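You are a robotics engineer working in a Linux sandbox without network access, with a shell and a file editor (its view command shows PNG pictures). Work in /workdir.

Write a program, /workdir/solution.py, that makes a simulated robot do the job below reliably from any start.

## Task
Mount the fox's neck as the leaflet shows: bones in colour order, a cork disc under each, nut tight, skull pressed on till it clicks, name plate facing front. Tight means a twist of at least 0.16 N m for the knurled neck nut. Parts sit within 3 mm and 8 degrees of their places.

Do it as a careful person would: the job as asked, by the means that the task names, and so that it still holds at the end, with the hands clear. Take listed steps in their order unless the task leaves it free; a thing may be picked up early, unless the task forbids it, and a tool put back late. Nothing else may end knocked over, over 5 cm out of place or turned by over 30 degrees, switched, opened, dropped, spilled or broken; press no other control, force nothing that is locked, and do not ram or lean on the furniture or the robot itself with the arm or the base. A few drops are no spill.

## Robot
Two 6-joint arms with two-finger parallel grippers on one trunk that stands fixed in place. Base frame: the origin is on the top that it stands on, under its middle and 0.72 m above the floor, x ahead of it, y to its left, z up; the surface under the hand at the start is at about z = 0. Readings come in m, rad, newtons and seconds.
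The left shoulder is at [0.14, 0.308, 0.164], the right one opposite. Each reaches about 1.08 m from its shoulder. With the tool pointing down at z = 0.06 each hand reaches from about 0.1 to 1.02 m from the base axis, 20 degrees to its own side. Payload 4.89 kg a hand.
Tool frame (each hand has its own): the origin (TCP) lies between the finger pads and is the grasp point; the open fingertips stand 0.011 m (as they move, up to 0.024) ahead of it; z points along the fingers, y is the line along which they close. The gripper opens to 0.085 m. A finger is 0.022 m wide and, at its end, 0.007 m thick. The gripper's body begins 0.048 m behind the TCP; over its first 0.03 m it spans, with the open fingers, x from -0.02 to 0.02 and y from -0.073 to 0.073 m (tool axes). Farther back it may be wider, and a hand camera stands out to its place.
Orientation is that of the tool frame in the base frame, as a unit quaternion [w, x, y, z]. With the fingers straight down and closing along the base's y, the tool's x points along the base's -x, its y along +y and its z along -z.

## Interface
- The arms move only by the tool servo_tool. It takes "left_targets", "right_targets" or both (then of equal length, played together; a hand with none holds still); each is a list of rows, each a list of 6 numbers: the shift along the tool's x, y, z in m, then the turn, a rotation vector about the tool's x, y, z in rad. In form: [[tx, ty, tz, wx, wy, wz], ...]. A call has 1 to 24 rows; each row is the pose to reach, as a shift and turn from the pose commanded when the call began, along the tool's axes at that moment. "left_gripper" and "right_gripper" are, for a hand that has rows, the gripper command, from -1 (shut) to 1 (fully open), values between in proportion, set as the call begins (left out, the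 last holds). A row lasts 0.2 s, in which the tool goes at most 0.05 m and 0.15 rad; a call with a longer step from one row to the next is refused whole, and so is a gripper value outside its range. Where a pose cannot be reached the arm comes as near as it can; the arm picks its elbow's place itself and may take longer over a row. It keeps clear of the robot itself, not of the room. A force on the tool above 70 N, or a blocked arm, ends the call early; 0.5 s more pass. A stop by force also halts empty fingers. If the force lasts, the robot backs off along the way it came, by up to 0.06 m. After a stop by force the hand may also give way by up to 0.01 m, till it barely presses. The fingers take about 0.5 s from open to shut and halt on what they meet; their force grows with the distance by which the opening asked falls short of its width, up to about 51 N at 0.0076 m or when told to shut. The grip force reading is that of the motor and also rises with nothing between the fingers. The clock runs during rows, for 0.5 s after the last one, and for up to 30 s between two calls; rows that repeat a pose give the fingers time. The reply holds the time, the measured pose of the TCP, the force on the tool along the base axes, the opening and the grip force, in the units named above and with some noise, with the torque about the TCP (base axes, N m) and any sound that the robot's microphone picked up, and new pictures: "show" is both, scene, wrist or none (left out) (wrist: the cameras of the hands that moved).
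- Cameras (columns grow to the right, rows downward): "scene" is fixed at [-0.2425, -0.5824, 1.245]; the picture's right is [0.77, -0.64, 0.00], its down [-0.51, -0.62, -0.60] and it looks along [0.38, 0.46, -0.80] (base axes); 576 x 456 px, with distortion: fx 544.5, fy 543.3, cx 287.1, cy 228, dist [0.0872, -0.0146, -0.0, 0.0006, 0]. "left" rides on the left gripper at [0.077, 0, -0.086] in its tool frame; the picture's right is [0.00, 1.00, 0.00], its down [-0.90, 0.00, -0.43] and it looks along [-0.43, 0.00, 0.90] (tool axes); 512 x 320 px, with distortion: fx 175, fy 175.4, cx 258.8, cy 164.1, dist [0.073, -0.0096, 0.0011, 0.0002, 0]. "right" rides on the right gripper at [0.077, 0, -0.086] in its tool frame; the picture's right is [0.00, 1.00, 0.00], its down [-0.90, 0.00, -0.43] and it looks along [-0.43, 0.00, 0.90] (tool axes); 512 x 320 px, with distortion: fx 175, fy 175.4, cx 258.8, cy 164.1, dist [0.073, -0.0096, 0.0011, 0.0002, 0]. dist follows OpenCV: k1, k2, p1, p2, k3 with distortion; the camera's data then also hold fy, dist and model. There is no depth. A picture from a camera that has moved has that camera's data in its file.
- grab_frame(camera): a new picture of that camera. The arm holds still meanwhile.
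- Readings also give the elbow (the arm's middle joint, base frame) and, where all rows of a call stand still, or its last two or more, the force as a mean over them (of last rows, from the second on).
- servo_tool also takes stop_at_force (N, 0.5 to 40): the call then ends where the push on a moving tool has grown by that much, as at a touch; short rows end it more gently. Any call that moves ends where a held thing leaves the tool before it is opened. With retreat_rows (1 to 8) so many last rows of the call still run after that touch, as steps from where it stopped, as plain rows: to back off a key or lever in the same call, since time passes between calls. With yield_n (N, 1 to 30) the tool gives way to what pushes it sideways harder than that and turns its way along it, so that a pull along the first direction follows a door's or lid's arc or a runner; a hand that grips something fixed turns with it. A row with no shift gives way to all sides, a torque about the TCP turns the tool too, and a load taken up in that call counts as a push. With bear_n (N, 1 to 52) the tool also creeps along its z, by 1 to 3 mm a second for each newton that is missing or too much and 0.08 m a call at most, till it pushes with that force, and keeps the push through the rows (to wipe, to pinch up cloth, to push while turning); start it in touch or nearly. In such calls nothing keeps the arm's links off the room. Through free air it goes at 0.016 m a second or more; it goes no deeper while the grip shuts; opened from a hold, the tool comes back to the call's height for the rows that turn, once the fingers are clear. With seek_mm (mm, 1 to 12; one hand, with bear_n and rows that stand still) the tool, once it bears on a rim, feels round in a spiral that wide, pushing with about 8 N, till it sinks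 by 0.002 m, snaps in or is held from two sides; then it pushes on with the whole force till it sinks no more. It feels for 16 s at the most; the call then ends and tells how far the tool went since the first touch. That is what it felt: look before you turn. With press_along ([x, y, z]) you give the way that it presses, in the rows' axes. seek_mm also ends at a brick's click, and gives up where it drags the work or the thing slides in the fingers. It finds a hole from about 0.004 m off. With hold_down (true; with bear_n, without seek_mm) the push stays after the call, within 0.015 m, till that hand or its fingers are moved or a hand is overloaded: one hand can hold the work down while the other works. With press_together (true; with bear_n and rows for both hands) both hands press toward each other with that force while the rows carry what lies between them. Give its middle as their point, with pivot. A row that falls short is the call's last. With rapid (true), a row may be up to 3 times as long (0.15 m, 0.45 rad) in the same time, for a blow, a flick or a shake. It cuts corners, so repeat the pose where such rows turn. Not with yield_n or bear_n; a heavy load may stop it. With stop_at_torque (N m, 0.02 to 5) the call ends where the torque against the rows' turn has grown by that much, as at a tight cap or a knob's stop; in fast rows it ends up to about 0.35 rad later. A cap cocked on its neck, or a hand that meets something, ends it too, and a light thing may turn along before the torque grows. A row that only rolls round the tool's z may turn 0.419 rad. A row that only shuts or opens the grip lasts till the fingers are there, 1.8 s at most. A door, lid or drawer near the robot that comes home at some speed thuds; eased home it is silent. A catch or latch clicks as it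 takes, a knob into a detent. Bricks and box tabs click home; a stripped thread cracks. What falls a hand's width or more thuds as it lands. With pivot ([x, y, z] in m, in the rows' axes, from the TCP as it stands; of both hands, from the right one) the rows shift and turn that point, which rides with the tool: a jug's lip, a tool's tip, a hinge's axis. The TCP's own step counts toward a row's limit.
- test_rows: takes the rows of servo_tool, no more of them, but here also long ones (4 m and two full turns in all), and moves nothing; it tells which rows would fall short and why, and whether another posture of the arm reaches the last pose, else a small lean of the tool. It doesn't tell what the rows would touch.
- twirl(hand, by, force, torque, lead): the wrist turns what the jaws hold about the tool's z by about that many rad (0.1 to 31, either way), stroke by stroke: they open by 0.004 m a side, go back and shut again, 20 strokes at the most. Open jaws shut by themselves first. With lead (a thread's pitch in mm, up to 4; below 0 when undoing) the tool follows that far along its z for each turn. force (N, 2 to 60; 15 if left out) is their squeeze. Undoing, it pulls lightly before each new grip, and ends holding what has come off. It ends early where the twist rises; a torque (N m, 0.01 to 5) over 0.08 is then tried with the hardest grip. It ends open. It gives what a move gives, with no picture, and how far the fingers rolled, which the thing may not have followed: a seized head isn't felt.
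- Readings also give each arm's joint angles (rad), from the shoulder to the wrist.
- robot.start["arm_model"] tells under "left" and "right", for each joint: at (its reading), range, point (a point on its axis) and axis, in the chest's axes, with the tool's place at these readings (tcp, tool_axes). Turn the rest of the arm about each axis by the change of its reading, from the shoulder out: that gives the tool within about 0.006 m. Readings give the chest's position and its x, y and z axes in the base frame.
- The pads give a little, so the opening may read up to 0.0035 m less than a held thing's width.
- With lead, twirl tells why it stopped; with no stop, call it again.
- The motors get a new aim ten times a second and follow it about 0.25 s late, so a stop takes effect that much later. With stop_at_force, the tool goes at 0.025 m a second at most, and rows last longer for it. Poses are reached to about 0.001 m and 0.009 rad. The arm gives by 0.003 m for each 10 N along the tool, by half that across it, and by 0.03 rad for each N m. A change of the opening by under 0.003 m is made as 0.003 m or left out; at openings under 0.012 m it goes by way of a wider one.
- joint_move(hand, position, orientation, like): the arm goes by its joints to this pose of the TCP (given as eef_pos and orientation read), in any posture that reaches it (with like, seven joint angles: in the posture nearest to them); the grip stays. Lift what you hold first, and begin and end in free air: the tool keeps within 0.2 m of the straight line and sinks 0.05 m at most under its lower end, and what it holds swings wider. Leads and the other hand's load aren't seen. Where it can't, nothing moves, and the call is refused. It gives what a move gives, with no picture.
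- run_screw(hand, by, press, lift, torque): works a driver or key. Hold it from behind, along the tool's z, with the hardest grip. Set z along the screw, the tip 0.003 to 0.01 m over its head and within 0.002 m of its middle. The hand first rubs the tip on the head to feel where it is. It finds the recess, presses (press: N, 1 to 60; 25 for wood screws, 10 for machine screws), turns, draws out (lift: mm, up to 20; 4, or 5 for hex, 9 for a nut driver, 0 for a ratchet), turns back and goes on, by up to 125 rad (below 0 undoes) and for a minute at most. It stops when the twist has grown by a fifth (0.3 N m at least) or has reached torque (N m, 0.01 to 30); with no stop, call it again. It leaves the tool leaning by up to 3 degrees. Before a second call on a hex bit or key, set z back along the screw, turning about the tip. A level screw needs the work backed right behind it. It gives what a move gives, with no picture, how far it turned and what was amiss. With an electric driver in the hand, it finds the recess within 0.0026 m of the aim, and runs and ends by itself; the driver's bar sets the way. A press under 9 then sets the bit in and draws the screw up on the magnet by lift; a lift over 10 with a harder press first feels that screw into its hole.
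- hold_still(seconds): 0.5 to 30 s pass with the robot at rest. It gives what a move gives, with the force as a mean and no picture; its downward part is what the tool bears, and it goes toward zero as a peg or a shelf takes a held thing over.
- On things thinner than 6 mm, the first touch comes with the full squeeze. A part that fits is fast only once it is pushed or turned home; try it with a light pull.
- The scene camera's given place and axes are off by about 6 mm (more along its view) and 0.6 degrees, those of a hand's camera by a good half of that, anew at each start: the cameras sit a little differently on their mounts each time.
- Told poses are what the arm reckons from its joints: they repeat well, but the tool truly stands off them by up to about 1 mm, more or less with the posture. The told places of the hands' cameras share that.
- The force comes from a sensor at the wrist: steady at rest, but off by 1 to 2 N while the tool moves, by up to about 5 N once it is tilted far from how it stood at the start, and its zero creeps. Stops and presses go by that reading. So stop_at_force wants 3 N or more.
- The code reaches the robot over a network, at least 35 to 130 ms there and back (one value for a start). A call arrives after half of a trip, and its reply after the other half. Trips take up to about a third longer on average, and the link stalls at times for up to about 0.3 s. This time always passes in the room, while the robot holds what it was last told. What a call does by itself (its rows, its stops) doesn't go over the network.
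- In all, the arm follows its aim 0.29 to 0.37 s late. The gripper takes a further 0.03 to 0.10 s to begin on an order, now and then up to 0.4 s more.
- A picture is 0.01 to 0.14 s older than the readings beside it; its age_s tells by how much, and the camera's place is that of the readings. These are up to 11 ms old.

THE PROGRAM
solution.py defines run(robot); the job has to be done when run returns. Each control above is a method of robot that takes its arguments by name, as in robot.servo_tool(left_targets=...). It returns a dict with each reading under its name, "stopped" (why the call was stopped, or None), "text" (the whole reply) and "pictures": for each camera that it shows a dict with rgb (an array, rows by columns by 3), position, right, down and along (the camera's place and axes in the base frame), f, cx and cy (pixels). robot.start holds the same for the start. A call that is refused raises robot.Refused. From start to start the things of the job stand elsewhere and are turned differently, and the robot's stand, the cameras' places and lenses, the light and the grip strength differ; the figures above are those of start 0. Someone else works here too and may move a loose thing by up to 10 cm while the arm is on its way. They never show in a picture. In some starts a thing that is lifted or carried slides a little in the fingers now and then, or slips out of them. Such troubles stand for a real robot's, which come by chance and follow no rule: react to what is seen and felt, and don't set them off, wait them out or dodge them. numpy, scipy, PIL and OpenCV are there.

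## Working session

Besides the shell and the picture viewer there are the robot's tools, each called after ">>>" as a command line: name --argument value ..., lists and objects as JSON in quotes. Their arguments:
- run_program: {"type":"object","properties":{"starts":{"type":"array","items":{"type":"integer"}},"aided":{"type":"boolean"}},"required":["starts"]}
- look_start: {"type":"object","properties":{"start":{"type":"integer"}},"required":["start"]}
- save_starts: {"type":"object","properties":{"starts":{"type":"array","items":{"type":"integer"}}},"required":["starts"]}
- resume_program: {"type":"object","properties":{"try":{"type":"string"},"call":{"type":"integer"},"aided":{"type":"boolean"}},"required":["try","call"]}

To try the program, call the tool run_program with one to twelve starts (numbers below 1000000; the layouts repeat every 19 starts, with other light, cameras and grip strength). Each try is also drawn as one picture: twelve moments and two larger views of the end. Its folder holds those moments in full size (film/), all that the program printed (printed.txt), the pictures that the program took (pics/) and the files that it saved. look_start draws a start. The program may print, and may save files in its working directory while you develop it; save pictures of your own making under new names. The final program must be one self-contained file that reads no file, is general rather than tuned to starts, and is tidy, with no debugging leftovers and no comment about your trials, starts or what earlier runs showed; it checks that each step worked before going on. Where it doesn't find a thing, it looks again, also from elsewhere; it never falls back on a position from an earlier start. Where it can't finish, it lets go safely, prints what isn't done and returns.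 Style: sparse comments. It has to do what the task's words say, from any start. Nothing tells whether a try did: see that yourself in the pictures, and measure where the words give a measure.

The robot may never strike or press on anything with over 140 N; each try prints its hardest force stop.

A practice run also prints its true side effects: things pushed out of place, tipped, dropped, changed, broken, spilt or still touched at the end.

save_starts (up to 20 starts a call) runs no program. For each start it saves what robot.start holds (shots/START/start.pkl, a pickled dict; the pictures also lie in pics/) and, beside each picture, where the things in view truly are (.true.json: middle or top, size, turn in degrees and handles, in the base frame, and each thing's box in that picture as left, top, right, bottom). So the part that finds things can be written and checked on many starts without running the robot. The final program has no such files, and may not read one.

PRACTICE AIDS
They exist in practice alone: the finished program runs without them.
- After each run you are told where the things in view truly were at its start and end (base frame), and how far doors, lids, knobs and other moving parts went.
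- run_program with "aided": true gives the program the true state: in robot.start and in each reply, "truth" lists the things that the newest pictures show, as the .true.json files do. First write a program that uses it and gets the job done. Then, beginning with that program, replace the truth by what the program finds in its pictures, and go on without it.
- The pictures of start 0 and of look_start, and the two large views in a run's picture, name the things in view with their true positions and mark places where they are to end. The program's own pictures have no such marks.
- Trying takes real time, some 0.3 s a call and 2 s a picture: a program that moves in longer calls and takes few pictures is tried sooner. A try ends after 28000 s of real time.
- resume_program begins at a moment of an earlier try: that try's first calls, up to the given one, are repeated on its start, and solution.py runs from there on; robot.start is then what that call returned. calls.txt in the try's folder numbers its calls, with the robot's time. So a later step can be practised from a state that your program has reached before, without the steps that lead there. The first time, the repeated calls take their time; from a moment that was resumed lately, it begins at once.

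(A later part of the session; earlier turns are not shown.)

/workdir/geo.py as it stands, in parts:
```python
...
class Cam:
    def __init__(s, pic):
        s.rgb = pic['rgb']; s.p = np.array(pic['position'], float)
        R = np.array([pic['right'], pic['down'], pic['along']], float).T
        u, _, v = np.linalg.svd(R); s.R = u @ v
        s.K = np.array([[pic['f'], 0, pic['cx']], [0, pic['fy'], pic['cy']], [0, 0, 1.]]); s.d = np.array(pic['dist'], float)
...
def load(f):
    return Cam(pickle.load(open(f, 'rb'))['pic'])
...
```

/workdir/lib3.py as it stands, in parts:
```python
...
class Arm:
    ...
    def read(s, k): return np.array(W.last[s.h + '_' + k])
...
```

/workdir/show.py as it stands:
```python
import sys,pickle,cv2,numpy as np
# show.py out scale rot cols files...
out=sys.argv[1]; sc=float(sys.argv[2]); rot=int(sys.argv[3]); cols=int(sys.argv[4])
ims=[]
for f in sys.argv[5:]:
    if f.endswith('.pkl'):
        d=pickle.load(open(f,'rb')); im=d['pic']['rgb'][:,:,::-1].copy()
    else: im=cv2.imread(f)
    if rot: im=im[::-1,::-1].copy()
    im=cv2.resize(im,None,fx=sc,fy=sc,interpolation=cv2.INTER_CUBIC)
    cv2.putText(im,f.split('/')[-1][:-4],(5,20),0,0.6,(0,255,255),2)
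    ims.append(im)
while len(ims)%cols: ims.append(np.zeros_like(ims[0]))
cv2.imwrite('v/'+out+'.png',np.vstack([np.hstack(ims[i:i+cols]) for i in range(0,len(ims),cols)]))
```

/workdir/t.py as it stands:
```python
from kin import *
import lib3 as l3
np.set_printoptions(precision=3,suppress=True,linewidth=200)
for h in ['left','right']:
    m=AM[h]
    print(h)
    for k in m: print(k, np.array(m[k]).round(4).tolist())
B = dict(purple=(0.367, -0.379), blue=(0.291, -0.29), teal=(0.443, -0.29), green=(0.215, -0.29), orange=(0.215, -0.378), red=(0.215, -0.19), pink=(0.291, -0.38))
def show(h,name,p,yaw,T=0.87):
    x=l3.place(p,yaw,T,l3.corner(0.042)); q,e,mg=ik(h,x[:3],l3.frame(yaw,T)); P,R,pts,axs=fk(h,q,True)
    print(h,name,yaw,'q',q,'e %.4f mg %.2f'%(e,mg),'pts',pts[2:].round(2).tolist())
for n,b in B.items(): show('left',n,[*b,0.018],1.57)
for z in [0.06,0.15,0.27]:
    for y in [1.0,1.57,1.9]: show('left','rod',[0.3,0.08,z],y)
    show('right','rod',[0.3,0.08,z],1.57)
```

```bash
cd /workdir && sed -i 's/print(k, np.array(m\[k\]).round(4).tolist())/print(k, m[k])/' t.py && python3 t.py
```

```text
left
at [-0.62029, -0.28466, 0.0, 1.83993, 1.55561, 1.57027, -0.61854]
range [[-2.96706, 2.96706], [-1.65806, 1.95477], [0.0, 0.0], [0.03491, 2.86234], [-1.15192, 4.76475], [-2.96706, 2.96706], [-3.05433, 3.05433]]
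point [[0.06, 0.42, 0.0], [0.1402, 0.3077, 0.0], [0.1402, 0.3077, 0.0], [-0.033, 0.3449, 0.4079], [0.2859, 0.5728, 0.414], [0.3597, 0.4694, 0.414], [0.4411, 0.5275, 0.3141]]
axis [[0.0, 0.0, -1.0], [-0.5813, 0.8137, 0.0], [0.0, 0.0, 0.0], [-0.5813, 0.8137, 0.0], [0.5813, -0.8137, 0.0], [0.8137, 0.5813, 0.0003], [-0.0006, 0.0002, 1.0]]
slides [False, False, False, False, False, False, False]
tcp [0.4412, 0.5275, 0.172]
tool_axes [[-1.0, -0.0018, -0.0006], [-0.0018, 1.0, -0.0002], [0.0006, -0.0002, -1.0]]
right
at [0.50073, 0.36634, 0.0, 1.21545, 1.58301, 1.57097, 0.50039]
range [[-2.96706, 2.96706], [-1.65806, 1.95477], [0.0, 0.0], [0.03491, 2.86234], [-1.15192, 4.76475], [-2.96706, 2.96706], [-3.05433, 3.05433]]
point [[0.06, -0.42, 0.0], [-0.0062, -0.2989, 0.0], [-0.0062, -0.2989, 0.0], [0.1902, -0.3408, 0.3968], [0.5341, -0.1526, 0.3925], [0.4731, -0.0412, 0.3925], [0.5609, 0.0068, 0.2926]]
axis [[0.0, 0.0, 1.0], [-0.48, 0.8772, 0.0], [0.0, 0.0, 0.0], [-0.48, 0.8772, 0.0], [0.48, -0.8772, 0.0], [-0.8772, -0.48, -0.0011], [0.0011, 0.0004, -1.0]]
slides [False, False, False, False, False, False, False]
tcp [0.5611, 0.0069, 0.1505]
tool_axes [[-1.0, -0.0003, -0.0011], [-0.0003, 1.0, 0.0003], [0.0011, 0.0004, -1.0]]
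left purple 1.57 q [0.902 0.92  1.519 3.187 1.076 2.669] e 0.0000 mg 0.38 pts [[0.26, 0.15, 0.42], [0.42, -0.05, 0.12], [0.32, -0.13, 0.12], [0.37, -0.26, 0.13]]
left blue 1.57 q [0.91  0.767 1.895 3.413 1.082 2.676] e 0.0000 mg 0.38 pts [[0.24, 0.18, 0.47], [0.35, 0.04, 0.12], [0.25, -0.04, 0.12], [0.29, -0.17, 0.13]]
left teal 1.57 q [0.721 0.846 1.664 3.175 0.959 2.508] e 0.0000 mg 0.55 pts [[0.29, 0.2, 0.45], [0.47, 0.05, 0.13], [0.38, -0.04, 0.13], [0.44, -0.17, 0.13]]
left green 1.57 q [1.027 0.746 1.967 3.506 1.164 2.769] e 0.0000 mg 0.29 pts [[0.2, 0.17, 0.48], [0.29, 0.03, 0.12], [0.18, -0.04, 0.12], [0.22, -0.17, 0.13]]
left orange 1.57 q [1.102 0.855 1.693 3.361 1.218 2.826] e 0.0000 mg 0.23 pts [[0.2, 0.13, 0.44], [0.3, -0.06, 0.12], [0.18, -0.12, 0.12], [0.22, -0.26, 0.13]]
left red 1.57 q [0.906 0.647 2.254 3.651 1.08  2.673] e 0.0000 mg 0.38 pts [[0.21, 0.21, 0.5], [0.27, 0.14, 0.12], [0.17, 0.06, 0.12], [0.22, -0.07, 0.13]]
left pink 1.57 q [0.998 0.883 1.616 3.282 1.143 2.747] e 0.0000 mg 0.31 pts [[0.23, 0.14, 0.43], [0.36, -0.06, 0.12], [0.25, -0.13, 0.12], [0.29, -0.26, 0.13]]
left rod 1.0 q [0.119 0.08  2.4   2.002 0.812 0.926] e 0.0000 mg 0.46 pts [[0.09, 0.41, 0.59], [0.33, 0.38, 0.28], [0.32, 0.25, 0.28], [0.36, 0.18, 0.17]]
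left rod 1.57 q [ 0.047 -0.009  2.756  2.802  0.702  1.643] e 0.0000 mg 0.11 pts [[0.06, 0.41, 0.59], [0.21, 0.41, 0.23], [0.2, 0.28, 0.23], [0.3, 0.2, 0.17]]
left rod 1.9 q [0.118 0.219 2.889 3.582 0.81  2.21 ] e 0.0000 mg -0.03 pts [[0.15, 0.4, 0.58], [0.16, 0.4, 0.19], [0.15, 0.27, 0.19], [0.26, 0.19, 0.17]]
right rod 1.57 q [ 1.055  0.773  1.229  1.201  1.957 -0.35 ] e 0.0000 mg 1.01 pts [[0.2, -0.16, 0.47], [0.38, 0.15, 0.3], [0.27, 0.21, 0.3], [0.3, 0.2, 0.17]]
left rod 1.0 q [ 0.119 -0.121  2.28   1.681  0.812  0.926] e 0.0000 mg 0.58 pts [[0.01, 0.42, 0.59], [0.33, 0.38, 0.37], [0.32, 0.25, 0.37], [0.36, 0.18, 0.26]]
left rod 1.57 q [ 0.047 -0.395  2.622  2.282  0.702  1.643] e 0.0000 mg 0.24 pts [[-0.1, 0.42, 0.56], [0.21, 0.41, 0.32], [0.2, 0.28, 0.32], [0.3, 0.2, 0.26]]
left rod 1.9 q [ 0.118 -0.423  2.77   2.82   0.81   2.21 ] e 0.0000 mg 0.09 pts [[-0.11, 0.43, 0.55], [0.16, 0.4, 0.28], [0.15, 0.27, 0.28], [0.26, 0.19, 0.26]]
right rod 1.57 q [ 1.055  0.697  1.12   1.016  1.957 -0.35 ] e 0.0000 mg 1.01 pts [[0.19, -0.18, 0.49], [0.38, 0.15, 0.39], [0.27, 0.21, 0.39], [0.3, 0.2, 0.26]]
left rod 1.0 q [ 0.119 -0.256  2.049  1.317  0.812  0.926] e 0.0000 mg 0.81 pts [[-0.05, 0.43, 0.58], [0.33, 0.38, 0.49], [0.32, 0.25, 0.49], [0.36, 0.18, 0.38]]
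left rod 1.57 q [ 0.047 -0.591  2.367  1.831  0.702  1.643] e 0.0000 mg 0.50 pts [[-0.18, 0.42, 0.52], [0.21, 0.41, 0.44], [0.2, 0.28, 0.44], [0.3, 0.2, 0.38]]
left rod 1.9 q [ 0.118 -0.707  2.51   2.276  0.81   2.21 ] e 0.0000 mg 0.35 pts [[-0.22, 0.45, 0.49], [0.16, 0.4, 0.4], [0.15, 0.27, 0.4], [0.26, 0.19, 0.38]]
right rod 1.57 q [ 1.055  0.662  0.87   0.731  1.957 -0.35 ] e 0.0000 mg 0.84 pts [[0.18, -0.19, 0.5], [0.38, 0.15, 0.51], [0.27, 0.21, 0.51], [0.3, 0.2, 0.38]]
```

```bash
cd /workdir && ls runs/009_start0/*.pkl | xargs -n1 basename | tr '\n' ' '; ls runs/003_start0/*.pkl | xargs -n1 basename | tr '\n' ' '; cat > crop.py <<'E'
import sys,pickle,cv2,numpy as np
# crop.py out scale cols x0 y0 x1 y1 files...
out=sys.argv[1]; sc=float(sys.argv[2]); cols=int(sys.argv[3]); x0,y0,x1,y1=map(int,sys.argv[4:8])
ims=[]
for f in sys.argv[8:]:
    im=pickle.load(open(f,'rb'))['pic']['rgb'][y0:y1,x0:x1,::-1].copy() if f.endswith('pkl') else cv2.imread(f)[y0:y1,x0:x1]
    im=cv2.resize(im,None,fx=sc,fy=sc,interpolation=cv2.INTER_CUBIC)
    cv2.putText(im,f.split('/')[-2].split('_')[-1][5:]+' '+f.split('/')[-1][:-4],(5,15),0,0.5,(0,255,255),1)
    ims.append(im)
while len(ims)%cols: ims.append(np.zeros_like(ims[0]))
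cv2.imwrite('v/'+out+'.png',np.vstack([np.hstack(ims[i:i+cols]) for i in range(0,len(ims),cols)]))
E
python3 crop.py a 3.5 4 205 170 315 300 runs/009_start0/*_up.pkl runs/009_start0/*_over.pkl
```

```text
blue_above.pkl blue_grip.pkl blue_over.pkl blue_pre.pkl blue_seat.pkl blue_up.pkl blue_up2.pkl collar_over.pkl collar_seat.pkl disc0_over.pkl disc0_seat.pkl disc1_over.pkl disc1_seat.pkl disc2_over.pkl disc2_seat.pkl disc3_over.pkl disc3_seat.pkl disc4_over.pkl disc4_seat.pkl disc5_over.pkl disc5_seat.pkl disc6_over.pkl disc6_seat.pkl disc7_over.pkl disc7_seat.pkl green_above.pkl green_grip.pkl green_over.pkl green_pre.pkl green_seat.pkl green_up.pkl nut_above.pkl nut_grip.pkl nut_over.pkl orange_above.pkl orange_grip.pkl orange_over.pkl orange_pre.pkl orange_seat.pkl orange_up.pkl pink_above.pkl pink_grip.pkl pink_over.pkl pink_pre.pkl pink_seat.pkl pink_up.pkl plate_above.pkl plate_grip.pkl plate_in.pkl plate_out.pkl plate_over.pkl plate_pre.pkl plate_up.pkl purple_above.pkl purple_grip.pkl purple_over.pkl purple_pre.pkl purple_seat.pkl purple_up.pkl purple_up2.pkl red_above.pkl red_grip.pkl red_over.pkl red_pre.pkl red_seat.pkl red_up.pkl teal_above.pkl teal_grip.pkl teal_over.pkl teal_pre.pkl teal_seat.pkl teal_up.pkl yellow_above.pkl yellow_grip.pkl yellow_over.pkl yellow_pre.pkl yellow_seat.pkl yellow_up.pkl g_back.pkl g_front.pkl g_side.pkl g_side2.pkl rodside0.pkl rodside1.pkl rodside2.pkl rodside3.pkl rodtop0.pkl rodtop1.pkl rodtop2.pkl top_blue.pkl top_green.pkl top_orange.pkl top_pink.pkl top_purple.pkl top_red.pkl top_teal.pkl top_yellow.pkl 
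```

View /workdir/v/a.png

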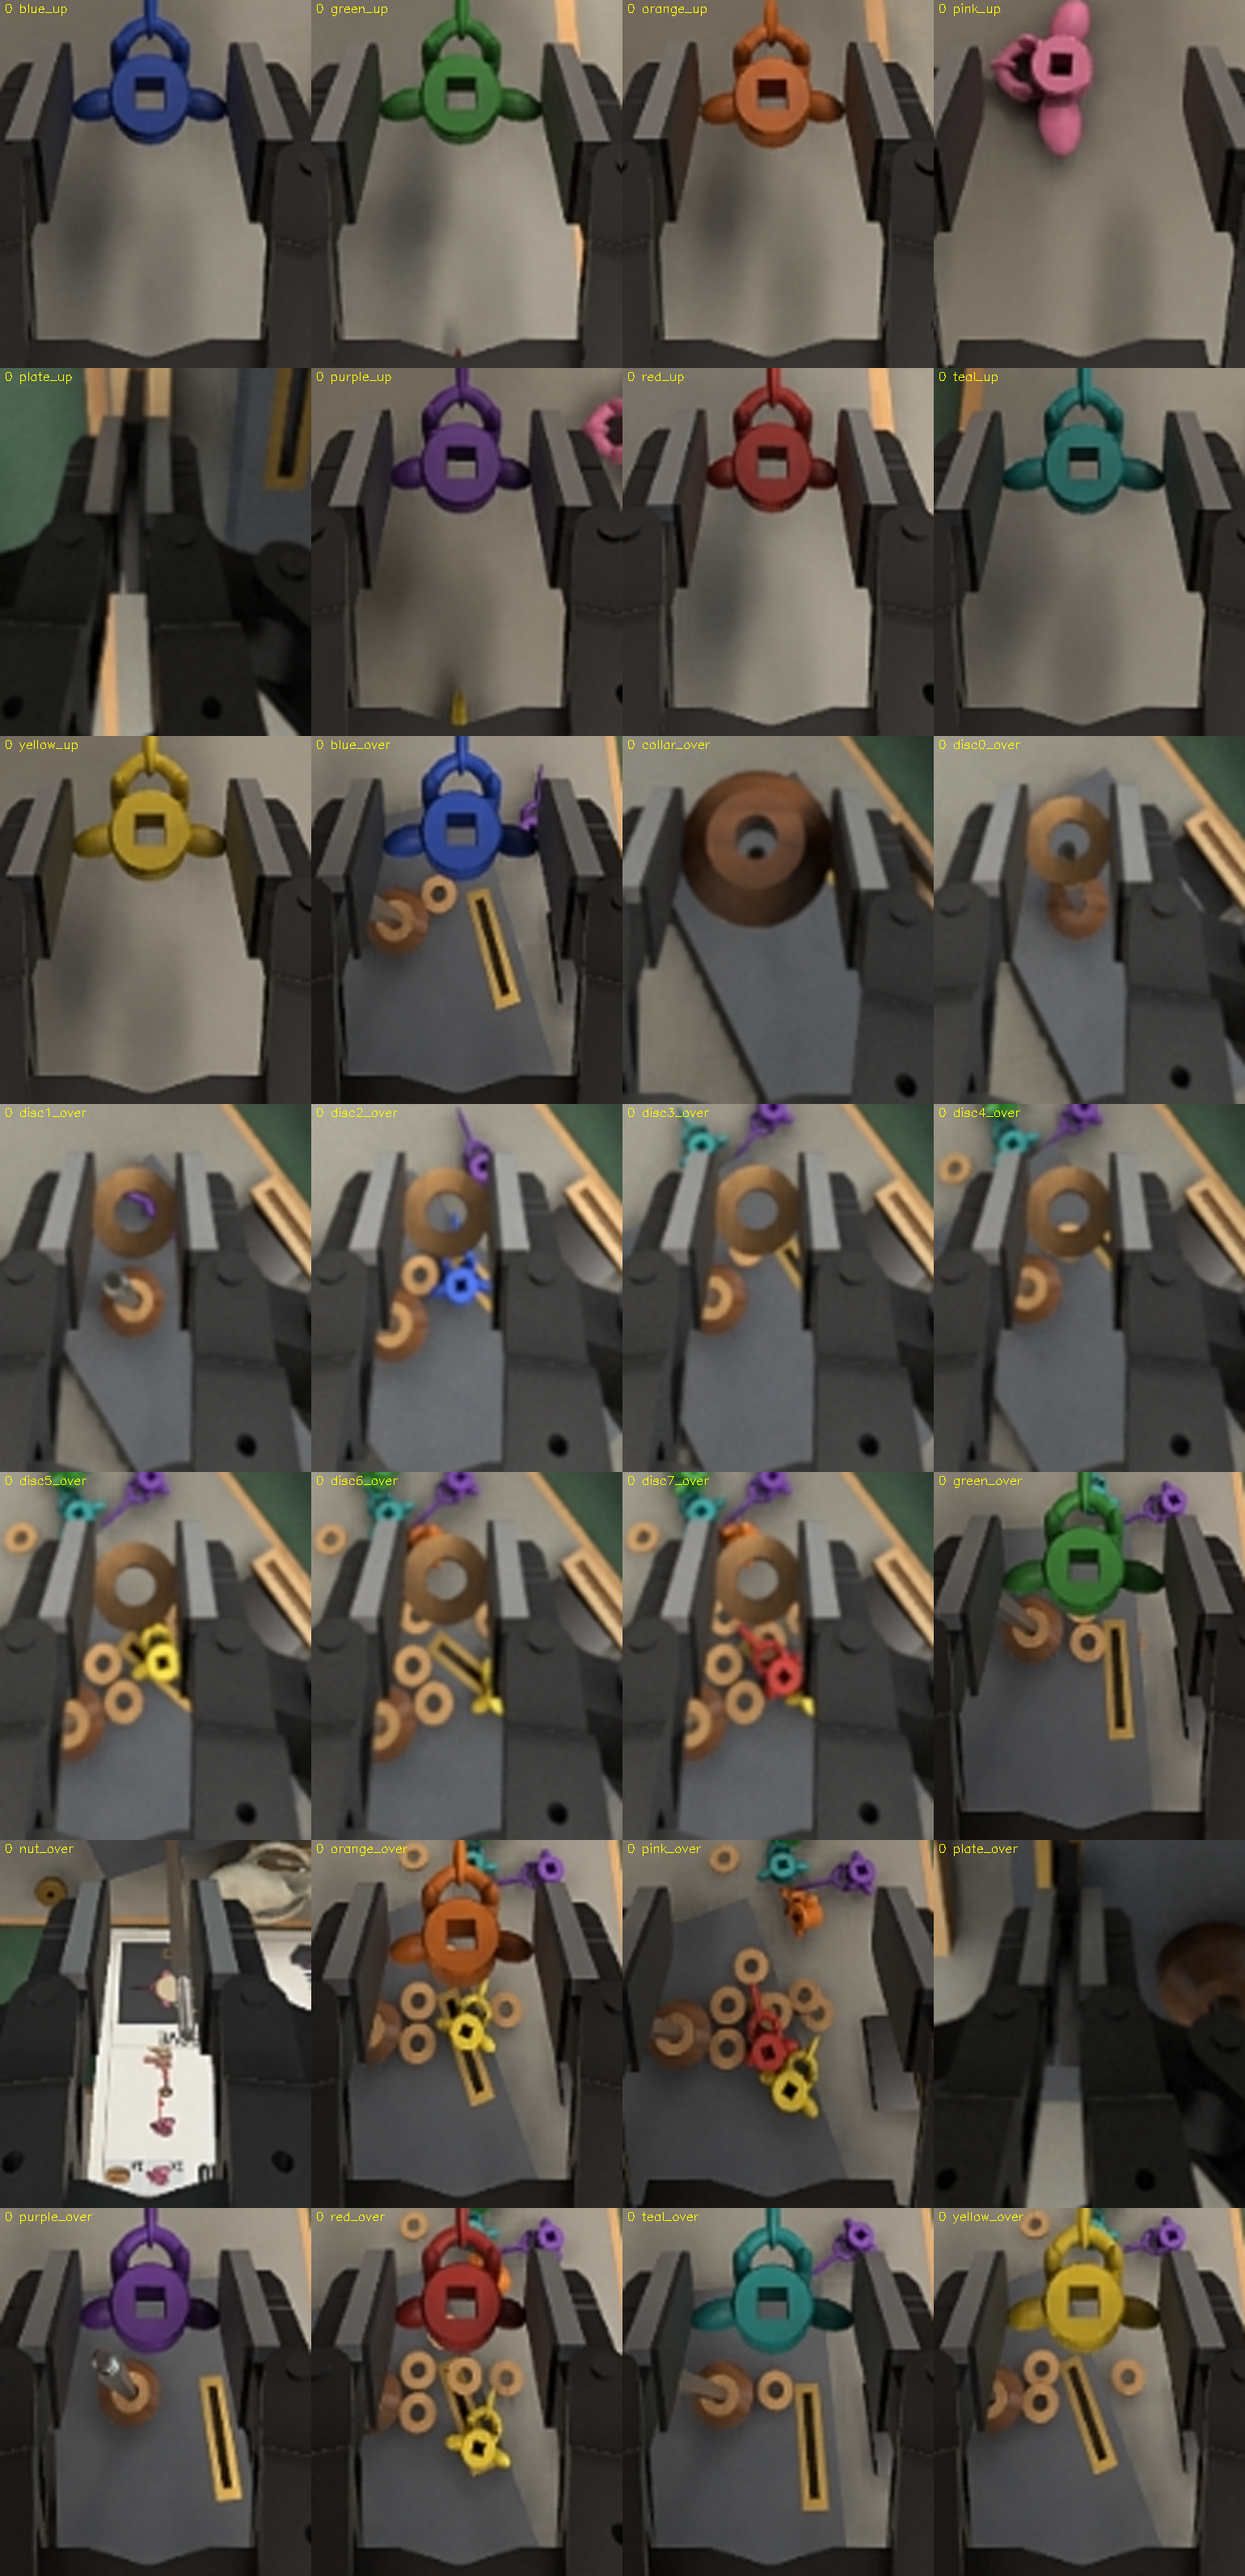

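```bash
cd /workdir && cat > t.py <<'E'
import json,glob,numpy as np
for s in range(19):
    th={}
    for f in glob.glob(f'shots/{s}/pics/*.true.json'):
        for t in json.load(open(f))['things']:
            if 'disc' in t['name']: continue
            th[t['name']]=t
    print(s,' '.join('%s(%.0f,%.0f,%.0f%s)'%(n.split()[0][:3] if 'bone' in n else n.split()[-1][:4],t['centre'][0]*1000,t['centre'][1]*1000,t['yaw'],',T%d'%t['tilt'] if t['tilt'] else '') for n,t in sorted(th.items()) if 'plinth' not in n))
E
python3 t.py; python3 show.py a 1.0 0 3 runs/012_start{2,4,6,7,9,14}/l_survey2.pkl runs/012_start{2,4,6,7,9,14}/r_rod2.pkl
```

```text
0 blu(291,-308,-90) gre(215,-303,-90) ora(215,-389,-90) pur(367,-401,-90) red(215,-206,-90) tea(443,-305,-90) coll(363,394,-58) yel(367,-302,-90)
1 blu(291,-308,-90) plat(192,110,-90) gre(215,-303,-90) ora(215,-389,-90) pin(291,-386,-90) pur(367,-401,-90) tea(443,-305,-90) coll(454,299,-108) yel(367,-302,-90)
2 blu(291,-308,-90) gre(215,-303,-90) ora(215,-389,-90) red(215,-206,-90) tea(443,-305,-90) coll(433,396,-109) yel(367,-302,-90)
3 blu(291,-308,-90) gre(215,-303,-90) ora(215,-389,-90) pur(367,-401,-90) tea(443,-305,-90) coll(399,375,3) yel(380,-296,76)
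4 blu(291,-308,-90) gre(215,-303,-90) ora(215,-389,-90) pur(395,-391,12) red(215,-206,-90) tea(443,-305,-90) coll(366,412,-31) yel(365,-279,14)
5 blu(291,-308,-90) gre(215,-303,-90) ora(215,-389,-90) pur(372,-417,-76) red(215,-206,-90) tea(443,-305,-90) coll(430,299,-73) yel(385,-305,86)
6 blu(310,-293,-93) gre(215,-303,-90) ora(215,-389,-90) pur(367,-401,-90) red(215,-206,-90) tea(443,-305,-90) coll(415,84,4) yel(367,-302,-90)
7 blu(291,-308,-90) gre(215,-303,-90) ora(215,-389,-90) pur(367,-401,-90) tea(443,-305,-90) coll(393,328,103) yel(367,-302,-90)
8 blu(291,-308,-90) boar(330,0,-90) leaf(595,250,-90) gre(215,-303,-90) nut(440,0,-90) ora(215,-389,-90) pin(291,-386,-90) pur(367,-401,-90) red(215,-206,-90) tea(443,-305,-90) skul(430,187,-90) coll(425,326,5) yel(376,-292,135)
9 blu(291,-308,-90) gre(215,-303,-90) ora(215,-389,-90) pur(367,-401,-90) red(215,-206,-90) tea(443,-305,-90) coll(395,298,-26) yel(367,-302,-90)
10 blu(291,-308,-90) gre(215,-303,-90) ora(215,-389,-90) pur(367,-401,-90) red(215,-206,-90) tea(443,-305,-90) coll(372,423,65) yel(367,-302,-90)
11 blu(291,-308,-90) nut(440,0,-90) pin(291,-386,-90) pur(367,-401,-90) tea(460,-314,-70) coll(397,334,73) yel(357,-307,157)
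12 blu(291,-308,-90) gre(215,-303,-90) ora(215,-389,-90) pur(367,-401,-90) red(215,-206,-90) tea(443,-305,-90) coll(413,412,-28) yel(367,-302,-90)
13 blu(291,-308,-90) gre(215,-303,-90) ora(215,-389,-90) pur(367,-401,-90) red(215,-206,-90) tea(443,-305,-90) coll(333,400,-108) yel(373,-312,-10)
14 blu(291,-308,-90) gre(215,-303,-90) ora(215,-389,-90) pin(291,-386,-90) pur(367,-401,-90) red(215,-206,-90) tea(468,-294,53) coll(366,418,175) yel(363,-298,107)
15 blu(291,-308,-90) gre(215,-303,-90) ora(215,-389,-90) pin(291,-386,-90) pur(367,-401,-90) red(210,-182,-179) tea(443,-305,-90) coll(424,323,-112) yel(370,-290,165)
16 blu(291,-308,-90) gre(215,-303,-90) ora(215,-389,-90) pur(367,-401,-90) red(215,-206,-90) tea(443,-305,-90) coll(412,407,-119) yel(367,-302,-90)
17 blu(291,-308,-90) plat(192,110,-90) gre(215,-303,-90) pin(291,-386,-90) pur(367,-401,-90) red(215,-206,-90) tea(443,-305,-90) coll(406,292,-78) yel(356,-313,-57)
18 blu(291,-308,-90) gre(215,-303,-90) ora(215,-389,-90) pur(367,-401,-90) red(222,-180,-164) tea(443,-305,-90) coll(406,305,-145) yel(367,-302,-90)
```

View /workdir/v/a.png

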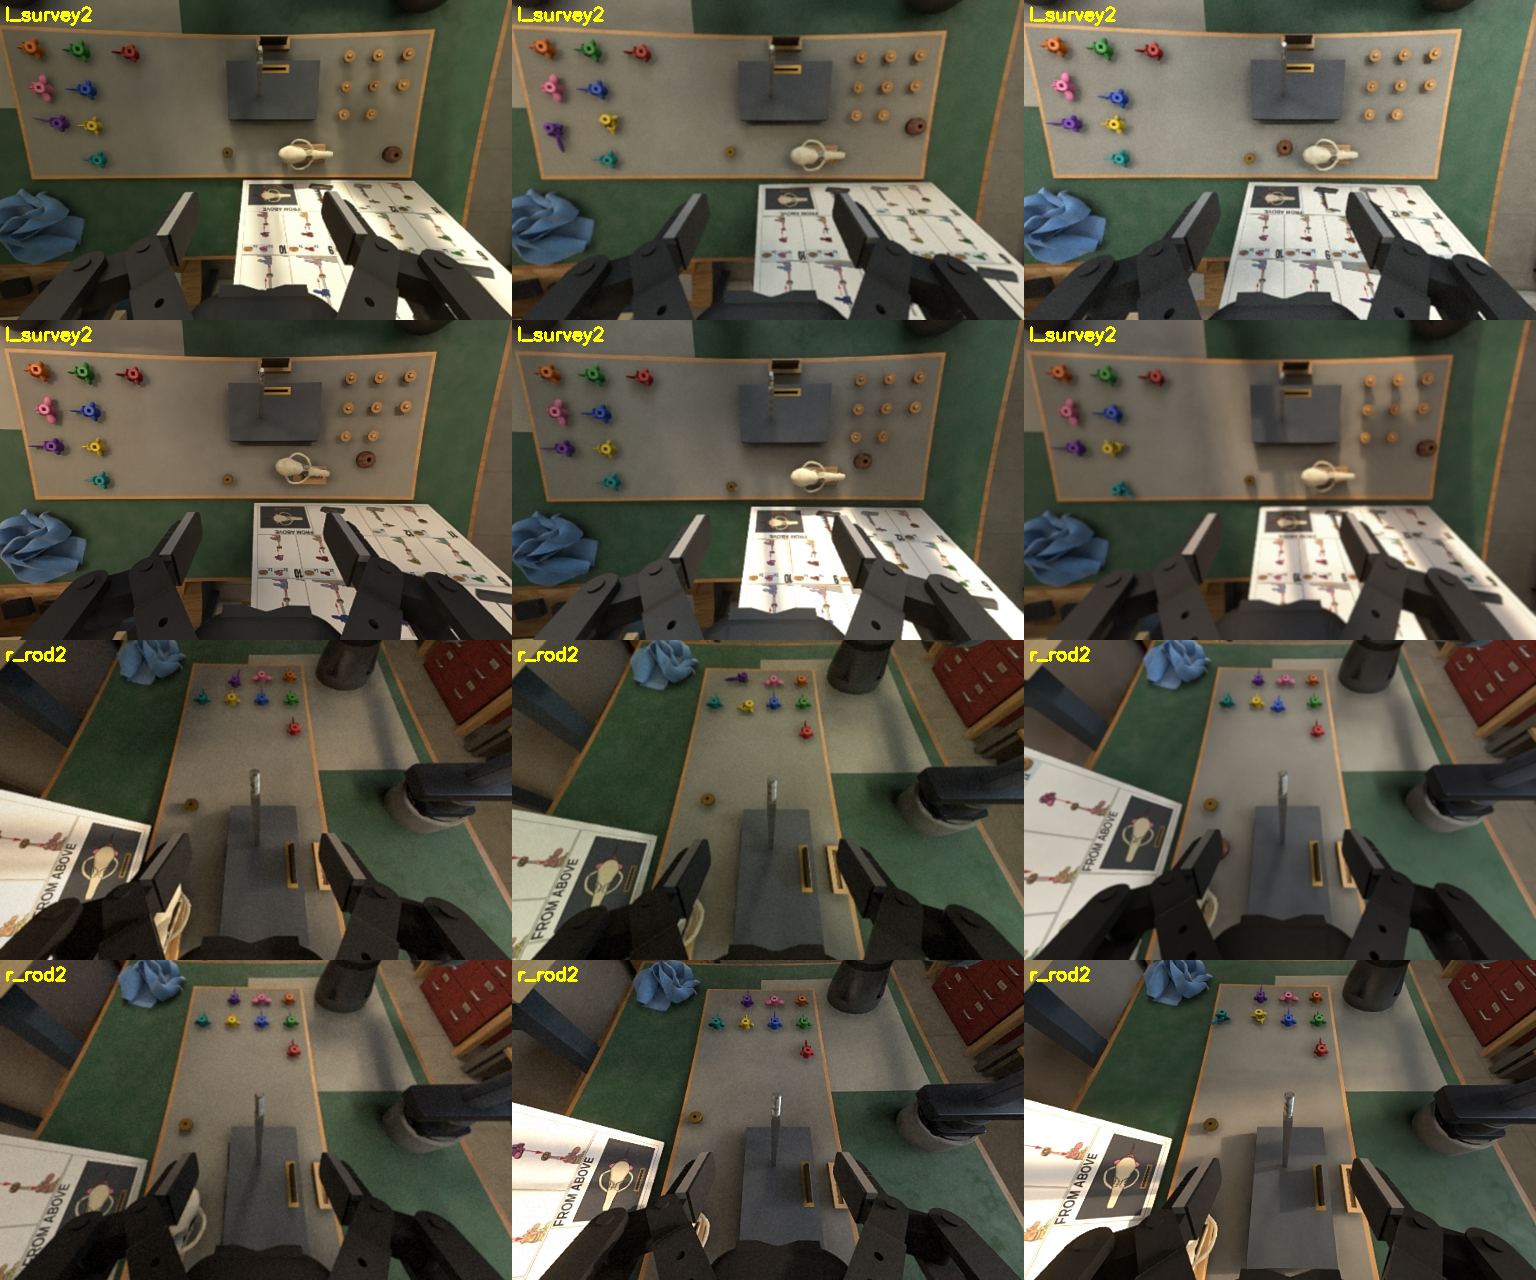

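```bash
mkdir -p /workdir/src && cd /workdir && cat > src/a_base.py <<'E'
"""Mounts the fox's neck: collar, name plate, eight discs and bones, nut, skull."""
import itertools

import cv2
import numpy as np

MM = 0.001
UP = np.array([0.0, 0.0, 1.0])


class Trouble(Exception):
    """A step did not work out; it may be tried again."""


def rot(v):
    return cv2.Rodrigues(np.array(v, float))[0]


def rotvec(R):
    v = np.array([R[2, 1] - R[1, 2], R[0, 2] - R[2, 0], R[1, 0] - R[0, 1]]) / 2
    if np.trace(R) < -0.9:
        return cv2.Rodrigues(np.ascontiguousarray(R))[0].ravel()
    return v / np.sinc(np.arctan2(norm(v), (np.trace(R) - 1) / 2) / np.pi)


def norm(v):
    return np.linalg.norm(v, axis=-1)


def wrap(a):
    return (a + np.pi) % (2 * np.pi) - np.pi


def pose(p=(0, 0, 0), R=np.eye(3)):
    T = np.eye(4)
    T[:3, :3], T[:3, 3] = R, p
    return T


def flat(x, y, z, yaw=0.0):
    return pose((x, y, z), rot((0, 0, yaw)))


def inv(T):
    return pose(-T[:3, :3].T @ T[:3, 3], T[:3, :3].T)


def put(T, points):
    return np.asarray(points, float) @ T[:3, :3].T + T[:3, 3]


def nudged(T, d):
    """T shifted by d[:3] and turned about its own origin by d[3:], both in the outer axes."""
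    return pose(T[:3, 3] + d[:3], rot(d[3:]) @ T[:3, :3])


def yaw_of(T):
    return np.arctan2(T[1, 0], T[0, 0])


def lean_of(T):
    return np.arccos(np.clip(T[2, 2], -1, 1))


def ring(radius, z, count=32):
    a = np.arange(count) * 2 * np.pi / count
    return np.c_[radius * np.cos(a), radius * np.sin(a), np.full(count, z)]


def oblong(x, y, z, centre=(0, 0)):
    return np.array([[x, y, z], [-x, y, z], [-x, -y, z], [x, -y, z]]) + [*centre, 0]


def block(x, y, z0, z1, centre=(0, 0)):
    return np.r_[oblong(x, y, z0, centre), oblong(x, y, z1, centre)]

E
cat > src/c_view.py <<'E'

class View:
    """One picture of a hand camera, with the camera's pose and a white-balanced image."""

    def __init__(self, picture, fix=np.eye(4), balance=np.ones(3)):
        u, _, v = np.linalg.svd(np.array([picture['right'], picture['down'], picture['along']], float).T)
        self.told = pose(picture['position'], u @ v)
        self.T = self.told @ fix
        self.f = np.array([picture['f'], picture.get('fy', picture['f'])])
        self.c = np.array([picture['cx'], picture['cy']])
        self.dist = np.array(picture.get('dist', np.zeros(5)), float)
        self.rgb = (np.asarray(picture['rgb'], np.float32) / 255 * balance).astype(np.float32)
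        self.grey = self.rgb.mean(2)

    def project(self, points, T=None):
        q = put(inv(self.T if T is None else T), points)
        depth = np.maximum(q[..., 2], 1e-3)
        x, y = q[..., 0] / depth, q[..., 1] / depth
        k1, k2, p1, p2, k3 = self.dist
        r2 = np.minimum(x * x + y * y, 4.0)
        g = 1 + r2 * (k1 + r2 * (k2 + r2 * k3))
        return np.stack([x * g + 2 * p1 * x * y + p2 * (r2 + 2 * x * x),
                         y * g + p1 * (r2 + 2 * y * y) + 2 * p2 * x * y], -1) * self.f + self.c

    def inside(self, uv, margin=0):
        h, w = self.grey.shape
        return ((uv >= margin) & (uv <= np.array([w - 1, h - 1]) - margin)).all(-1)


def sample(image, uv, how=cv2.INTER_LINEAR):
    uv = np.asarray(uv, np.float32)
    return cv2.remap(image, uv[..., 0], uv[..., 1], how, borderMode=cv2.BORDER_CONSTANT)


def hull(uv):
    return cv2.convexHull(np.asarray(uv, np.float32), returnPoints=False).ravel()


def within(polygon, uv, margin=0.0):
    """Which points lie in a convex polygon (in the order that hull gives), grown by margin."""
    d = np.roll(polygon, -1, 0) - polygon
    n = np.c_[d[:, 1], -d[:, 0]] / np.maximum(norm(d), 1e-9)[:, None]
    return (uv @ n.T - (polygon * n).sum(1) < margin).all(1)


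def outline(view, T, solid, spacing=1.5, trim=0.0):
    """Points along the outline of a convex solid, their pixels and their outward normals."""
    uv = view.project(put(T, solid))
    order = hull(uv)
    corners, uv = solid[order], uv[order]
    step = np.roll(uv, -1, 0) - uv
    ends = np.r_[0, np.cumsum(norm(step))]
    s = np.arange(0.5 * spacing, min(ends[-1], 3000), spacing)
    k = np.searchsorted(ends, s, 'right') - 1
    keep = (s - ends[k] >= trim) & (ends[k + 1] - s >= trim)
    s, k = s[keep], k[keep]
    along = np.roll(corners, -1, 0)[k] - corners[k]
    points = corners[k] + along * ((s - ends[k]) / norm(step)[k])[:, None]
    at = view.project(put(T, points))
    d = view.project(put(T, points + along * 0.01)) - at
    return points, at, np.c_[d[:, 1], -d[:, 0]] / np.maximum(norm(d), 1e-9)[:, None]


def seek_edges(image, uv, normal, reach):
    """Along each normal, the offset at which the image falls most steeply, and by how much."""
    s = np.arange(-reach - 1.5, reach + 1.6, 0.5)
    profile = sample(image, uv[:, None] + normal[:, None] * s[:, None], cv2.INTER_CUBIC)
    fall, s = profile[:, :-3] - profile[:, 3:], s[:-3] + 0.75
    k = 1 + np.argmax((fall * np.exp(-0.5 * (s / reach) ** 2))[:, 1:-1], 1)
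    a, b, c = (fall[np.arange(len(k)), k + i] for i in (-1, 0, 1))
    offset = s[k] + 0.5 * np.clip(0.5 * (c - a) / np.maximum(2 * b - a - c, 1e-6), -1, 1)
    return offset, np.maximum(b, 0)


def fit(edges, spread, reaches, start=None):
    """Robust fit of parameters to image edges.

    edges(x) lists (image, pixels, normals, weight, project), where project(x) gives the same
    points' pixels under other parameters. spread is each parameter's prior deviation from zero.
    Returns the parameters and the share of the points that lie on an edge.
    """
    spread = np.array(spread, float)
    x = np.zeros(len(spread)) if start is None else np.array(start, float)
    free = np.flatnonzero(spread)
    share = 0.0
    for reach in reaches:
        J, r, w = [], [], []
        for image, uv, normal, weight, project in edges(x):
            if len(uv) < 3:
                continue
            offset, strength = seek_edges(image, uv, normal, reach)
            moved = [project(x + 1e-3 * spread * (np.arange(len(x)) == i)) - uv for i in free]
            J.append(np.array([(m * normal).sum(1) / 1e-3 for m in moved]).T)
            r.append(offset)
            w.append(weight * np.minimum(strength / max(np.percentile(strength, 70), 0.02), 1) ** 2)
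        if not r:
            return x, 0.0
        J, r, w = np.concatenate(J), np.concatenate(r), np.concatenate(w)
        d = np.zeros(len(free))
        for scale in (reach, reach / 2, reach / 3, reach / 4):
            k = w / (1 + ((r - J @ d) / max(scale, 0.4)) ** 2) ** 2
            d = np.linalg.solve((J.T * k) @ J + np.eye(len(free)), (J.T * k) @ r - x[free] / spread[free])
        x[free] += d * spread[free]
        share = np.mean((np.abs(r - J @ d) < 0.8) & (w > 0.1 * w.max()))
    return x, share

E
cat > dev.py <<'E'
import glob,pickle,os
def source(): return ''.join(open(f).read() for f in sorted(glob.glob('/workdir/src/*.py')))
exec(compile(source(),'src','exec'))
np.set_printoptions(precision=2,suppress=True,linewidth=200)
RUNS={s:f'/workdir/runs/012_start{s}' for s in (0,2,4,6,7,9,14)}; RUNS[8]='/workdir/runs/011_start8'
def load(s,name):
    f=(RUNS[s] if s in RUNS else s)+'/'+name+'.pkl'
    return pickle.load(open(f,'rb')) if os.path.exists(f) else None
def u8(im): return np.clip(im*255,0,255).astype(np.uint8)
def tile(name,ims,cols):
    ims=[np.dstack([i]*3) if i.ndim==2 else i for i in ims]
    ims=[u8(i) if i.dtype!=np.uint8 else i for i in ims]
    h=max(i.shape[0] for i in ims); w=max(i.shape[1] for i in ims)
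    ims=[np.pad(i,((0,h-i.shape[0]),(0,w-i.shape[1]),(0,0))) for i in ims]
    while len(ims)%cols: ims.append(np.zeros_like(ims[0]))
    cv2.imwrite('/workdir/v/'+name+'.png',np.vstack([np.hstack(ims[i:i+cols]) for i in range(0,len(ims),cols)])[:,:,::-1])
def zoom(img,centre,half,sc,pts=(),label='',gain=1):
    hx,hy=(half,half) if np.isscalar(half) else half
    M=np.array([[sc,0,(hx-centre[0])*sc],[0,sc,(hy-centre[1])*sc]],float)
    im=u8(cv2.warpAffine(img,M,(int(2*hx*sc),int(2*hy*sc)),flags=cv2.INTER_CUBIC)*gain)
    if im.ndim==2: im=np.dstack([im]*3)
    im=np.ascontiguousarray(im)
    for k,p in enumerate(pts):
        for q in np.array(p).reshape(-1,2)@M[:,:2].T+M[:,2]:
            if abs(q).max()<1e4: cv2.circle(im,(int(q[0]*16),int(q[1]*16)),12,[(0,255,255),(255,255,0),(255,0,255),(255,255,255)][k%4],-1,cv2.LINE_AA,4)
    cv2.putText(im,label,(3,12),0,0.42,(255,255,0),1)
    return im
E
cat > t.py <<'E'
from dev import *
P=flat(0.29,0.11,0.033)
ims=[]
for s,n in [(0,'l_slot0'),(0,'l_rod0'),(9,'l_slot0'),(14,'l_slot0'),(2,'l_plate1'),(4,'l_plate0')]:
    v=View(load(s,n)['pic'])
    pts=[outline(v,P,oblong(.0075,.0345,0,(-.044,0)))[1],outline(v,P,oblong(.0029,.02875,0,(-.044,0)))[1],outline(v,P,oblong(.06,.1,0),4)[1]]
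    ims.append(zoom(v.rgb,v.project([.25,.11,.033]),(128,80),3,pts,f'{s} {n}',1.5))
tile('a',ims,2)
E
python3 t.py
```

```text
(no output)
```

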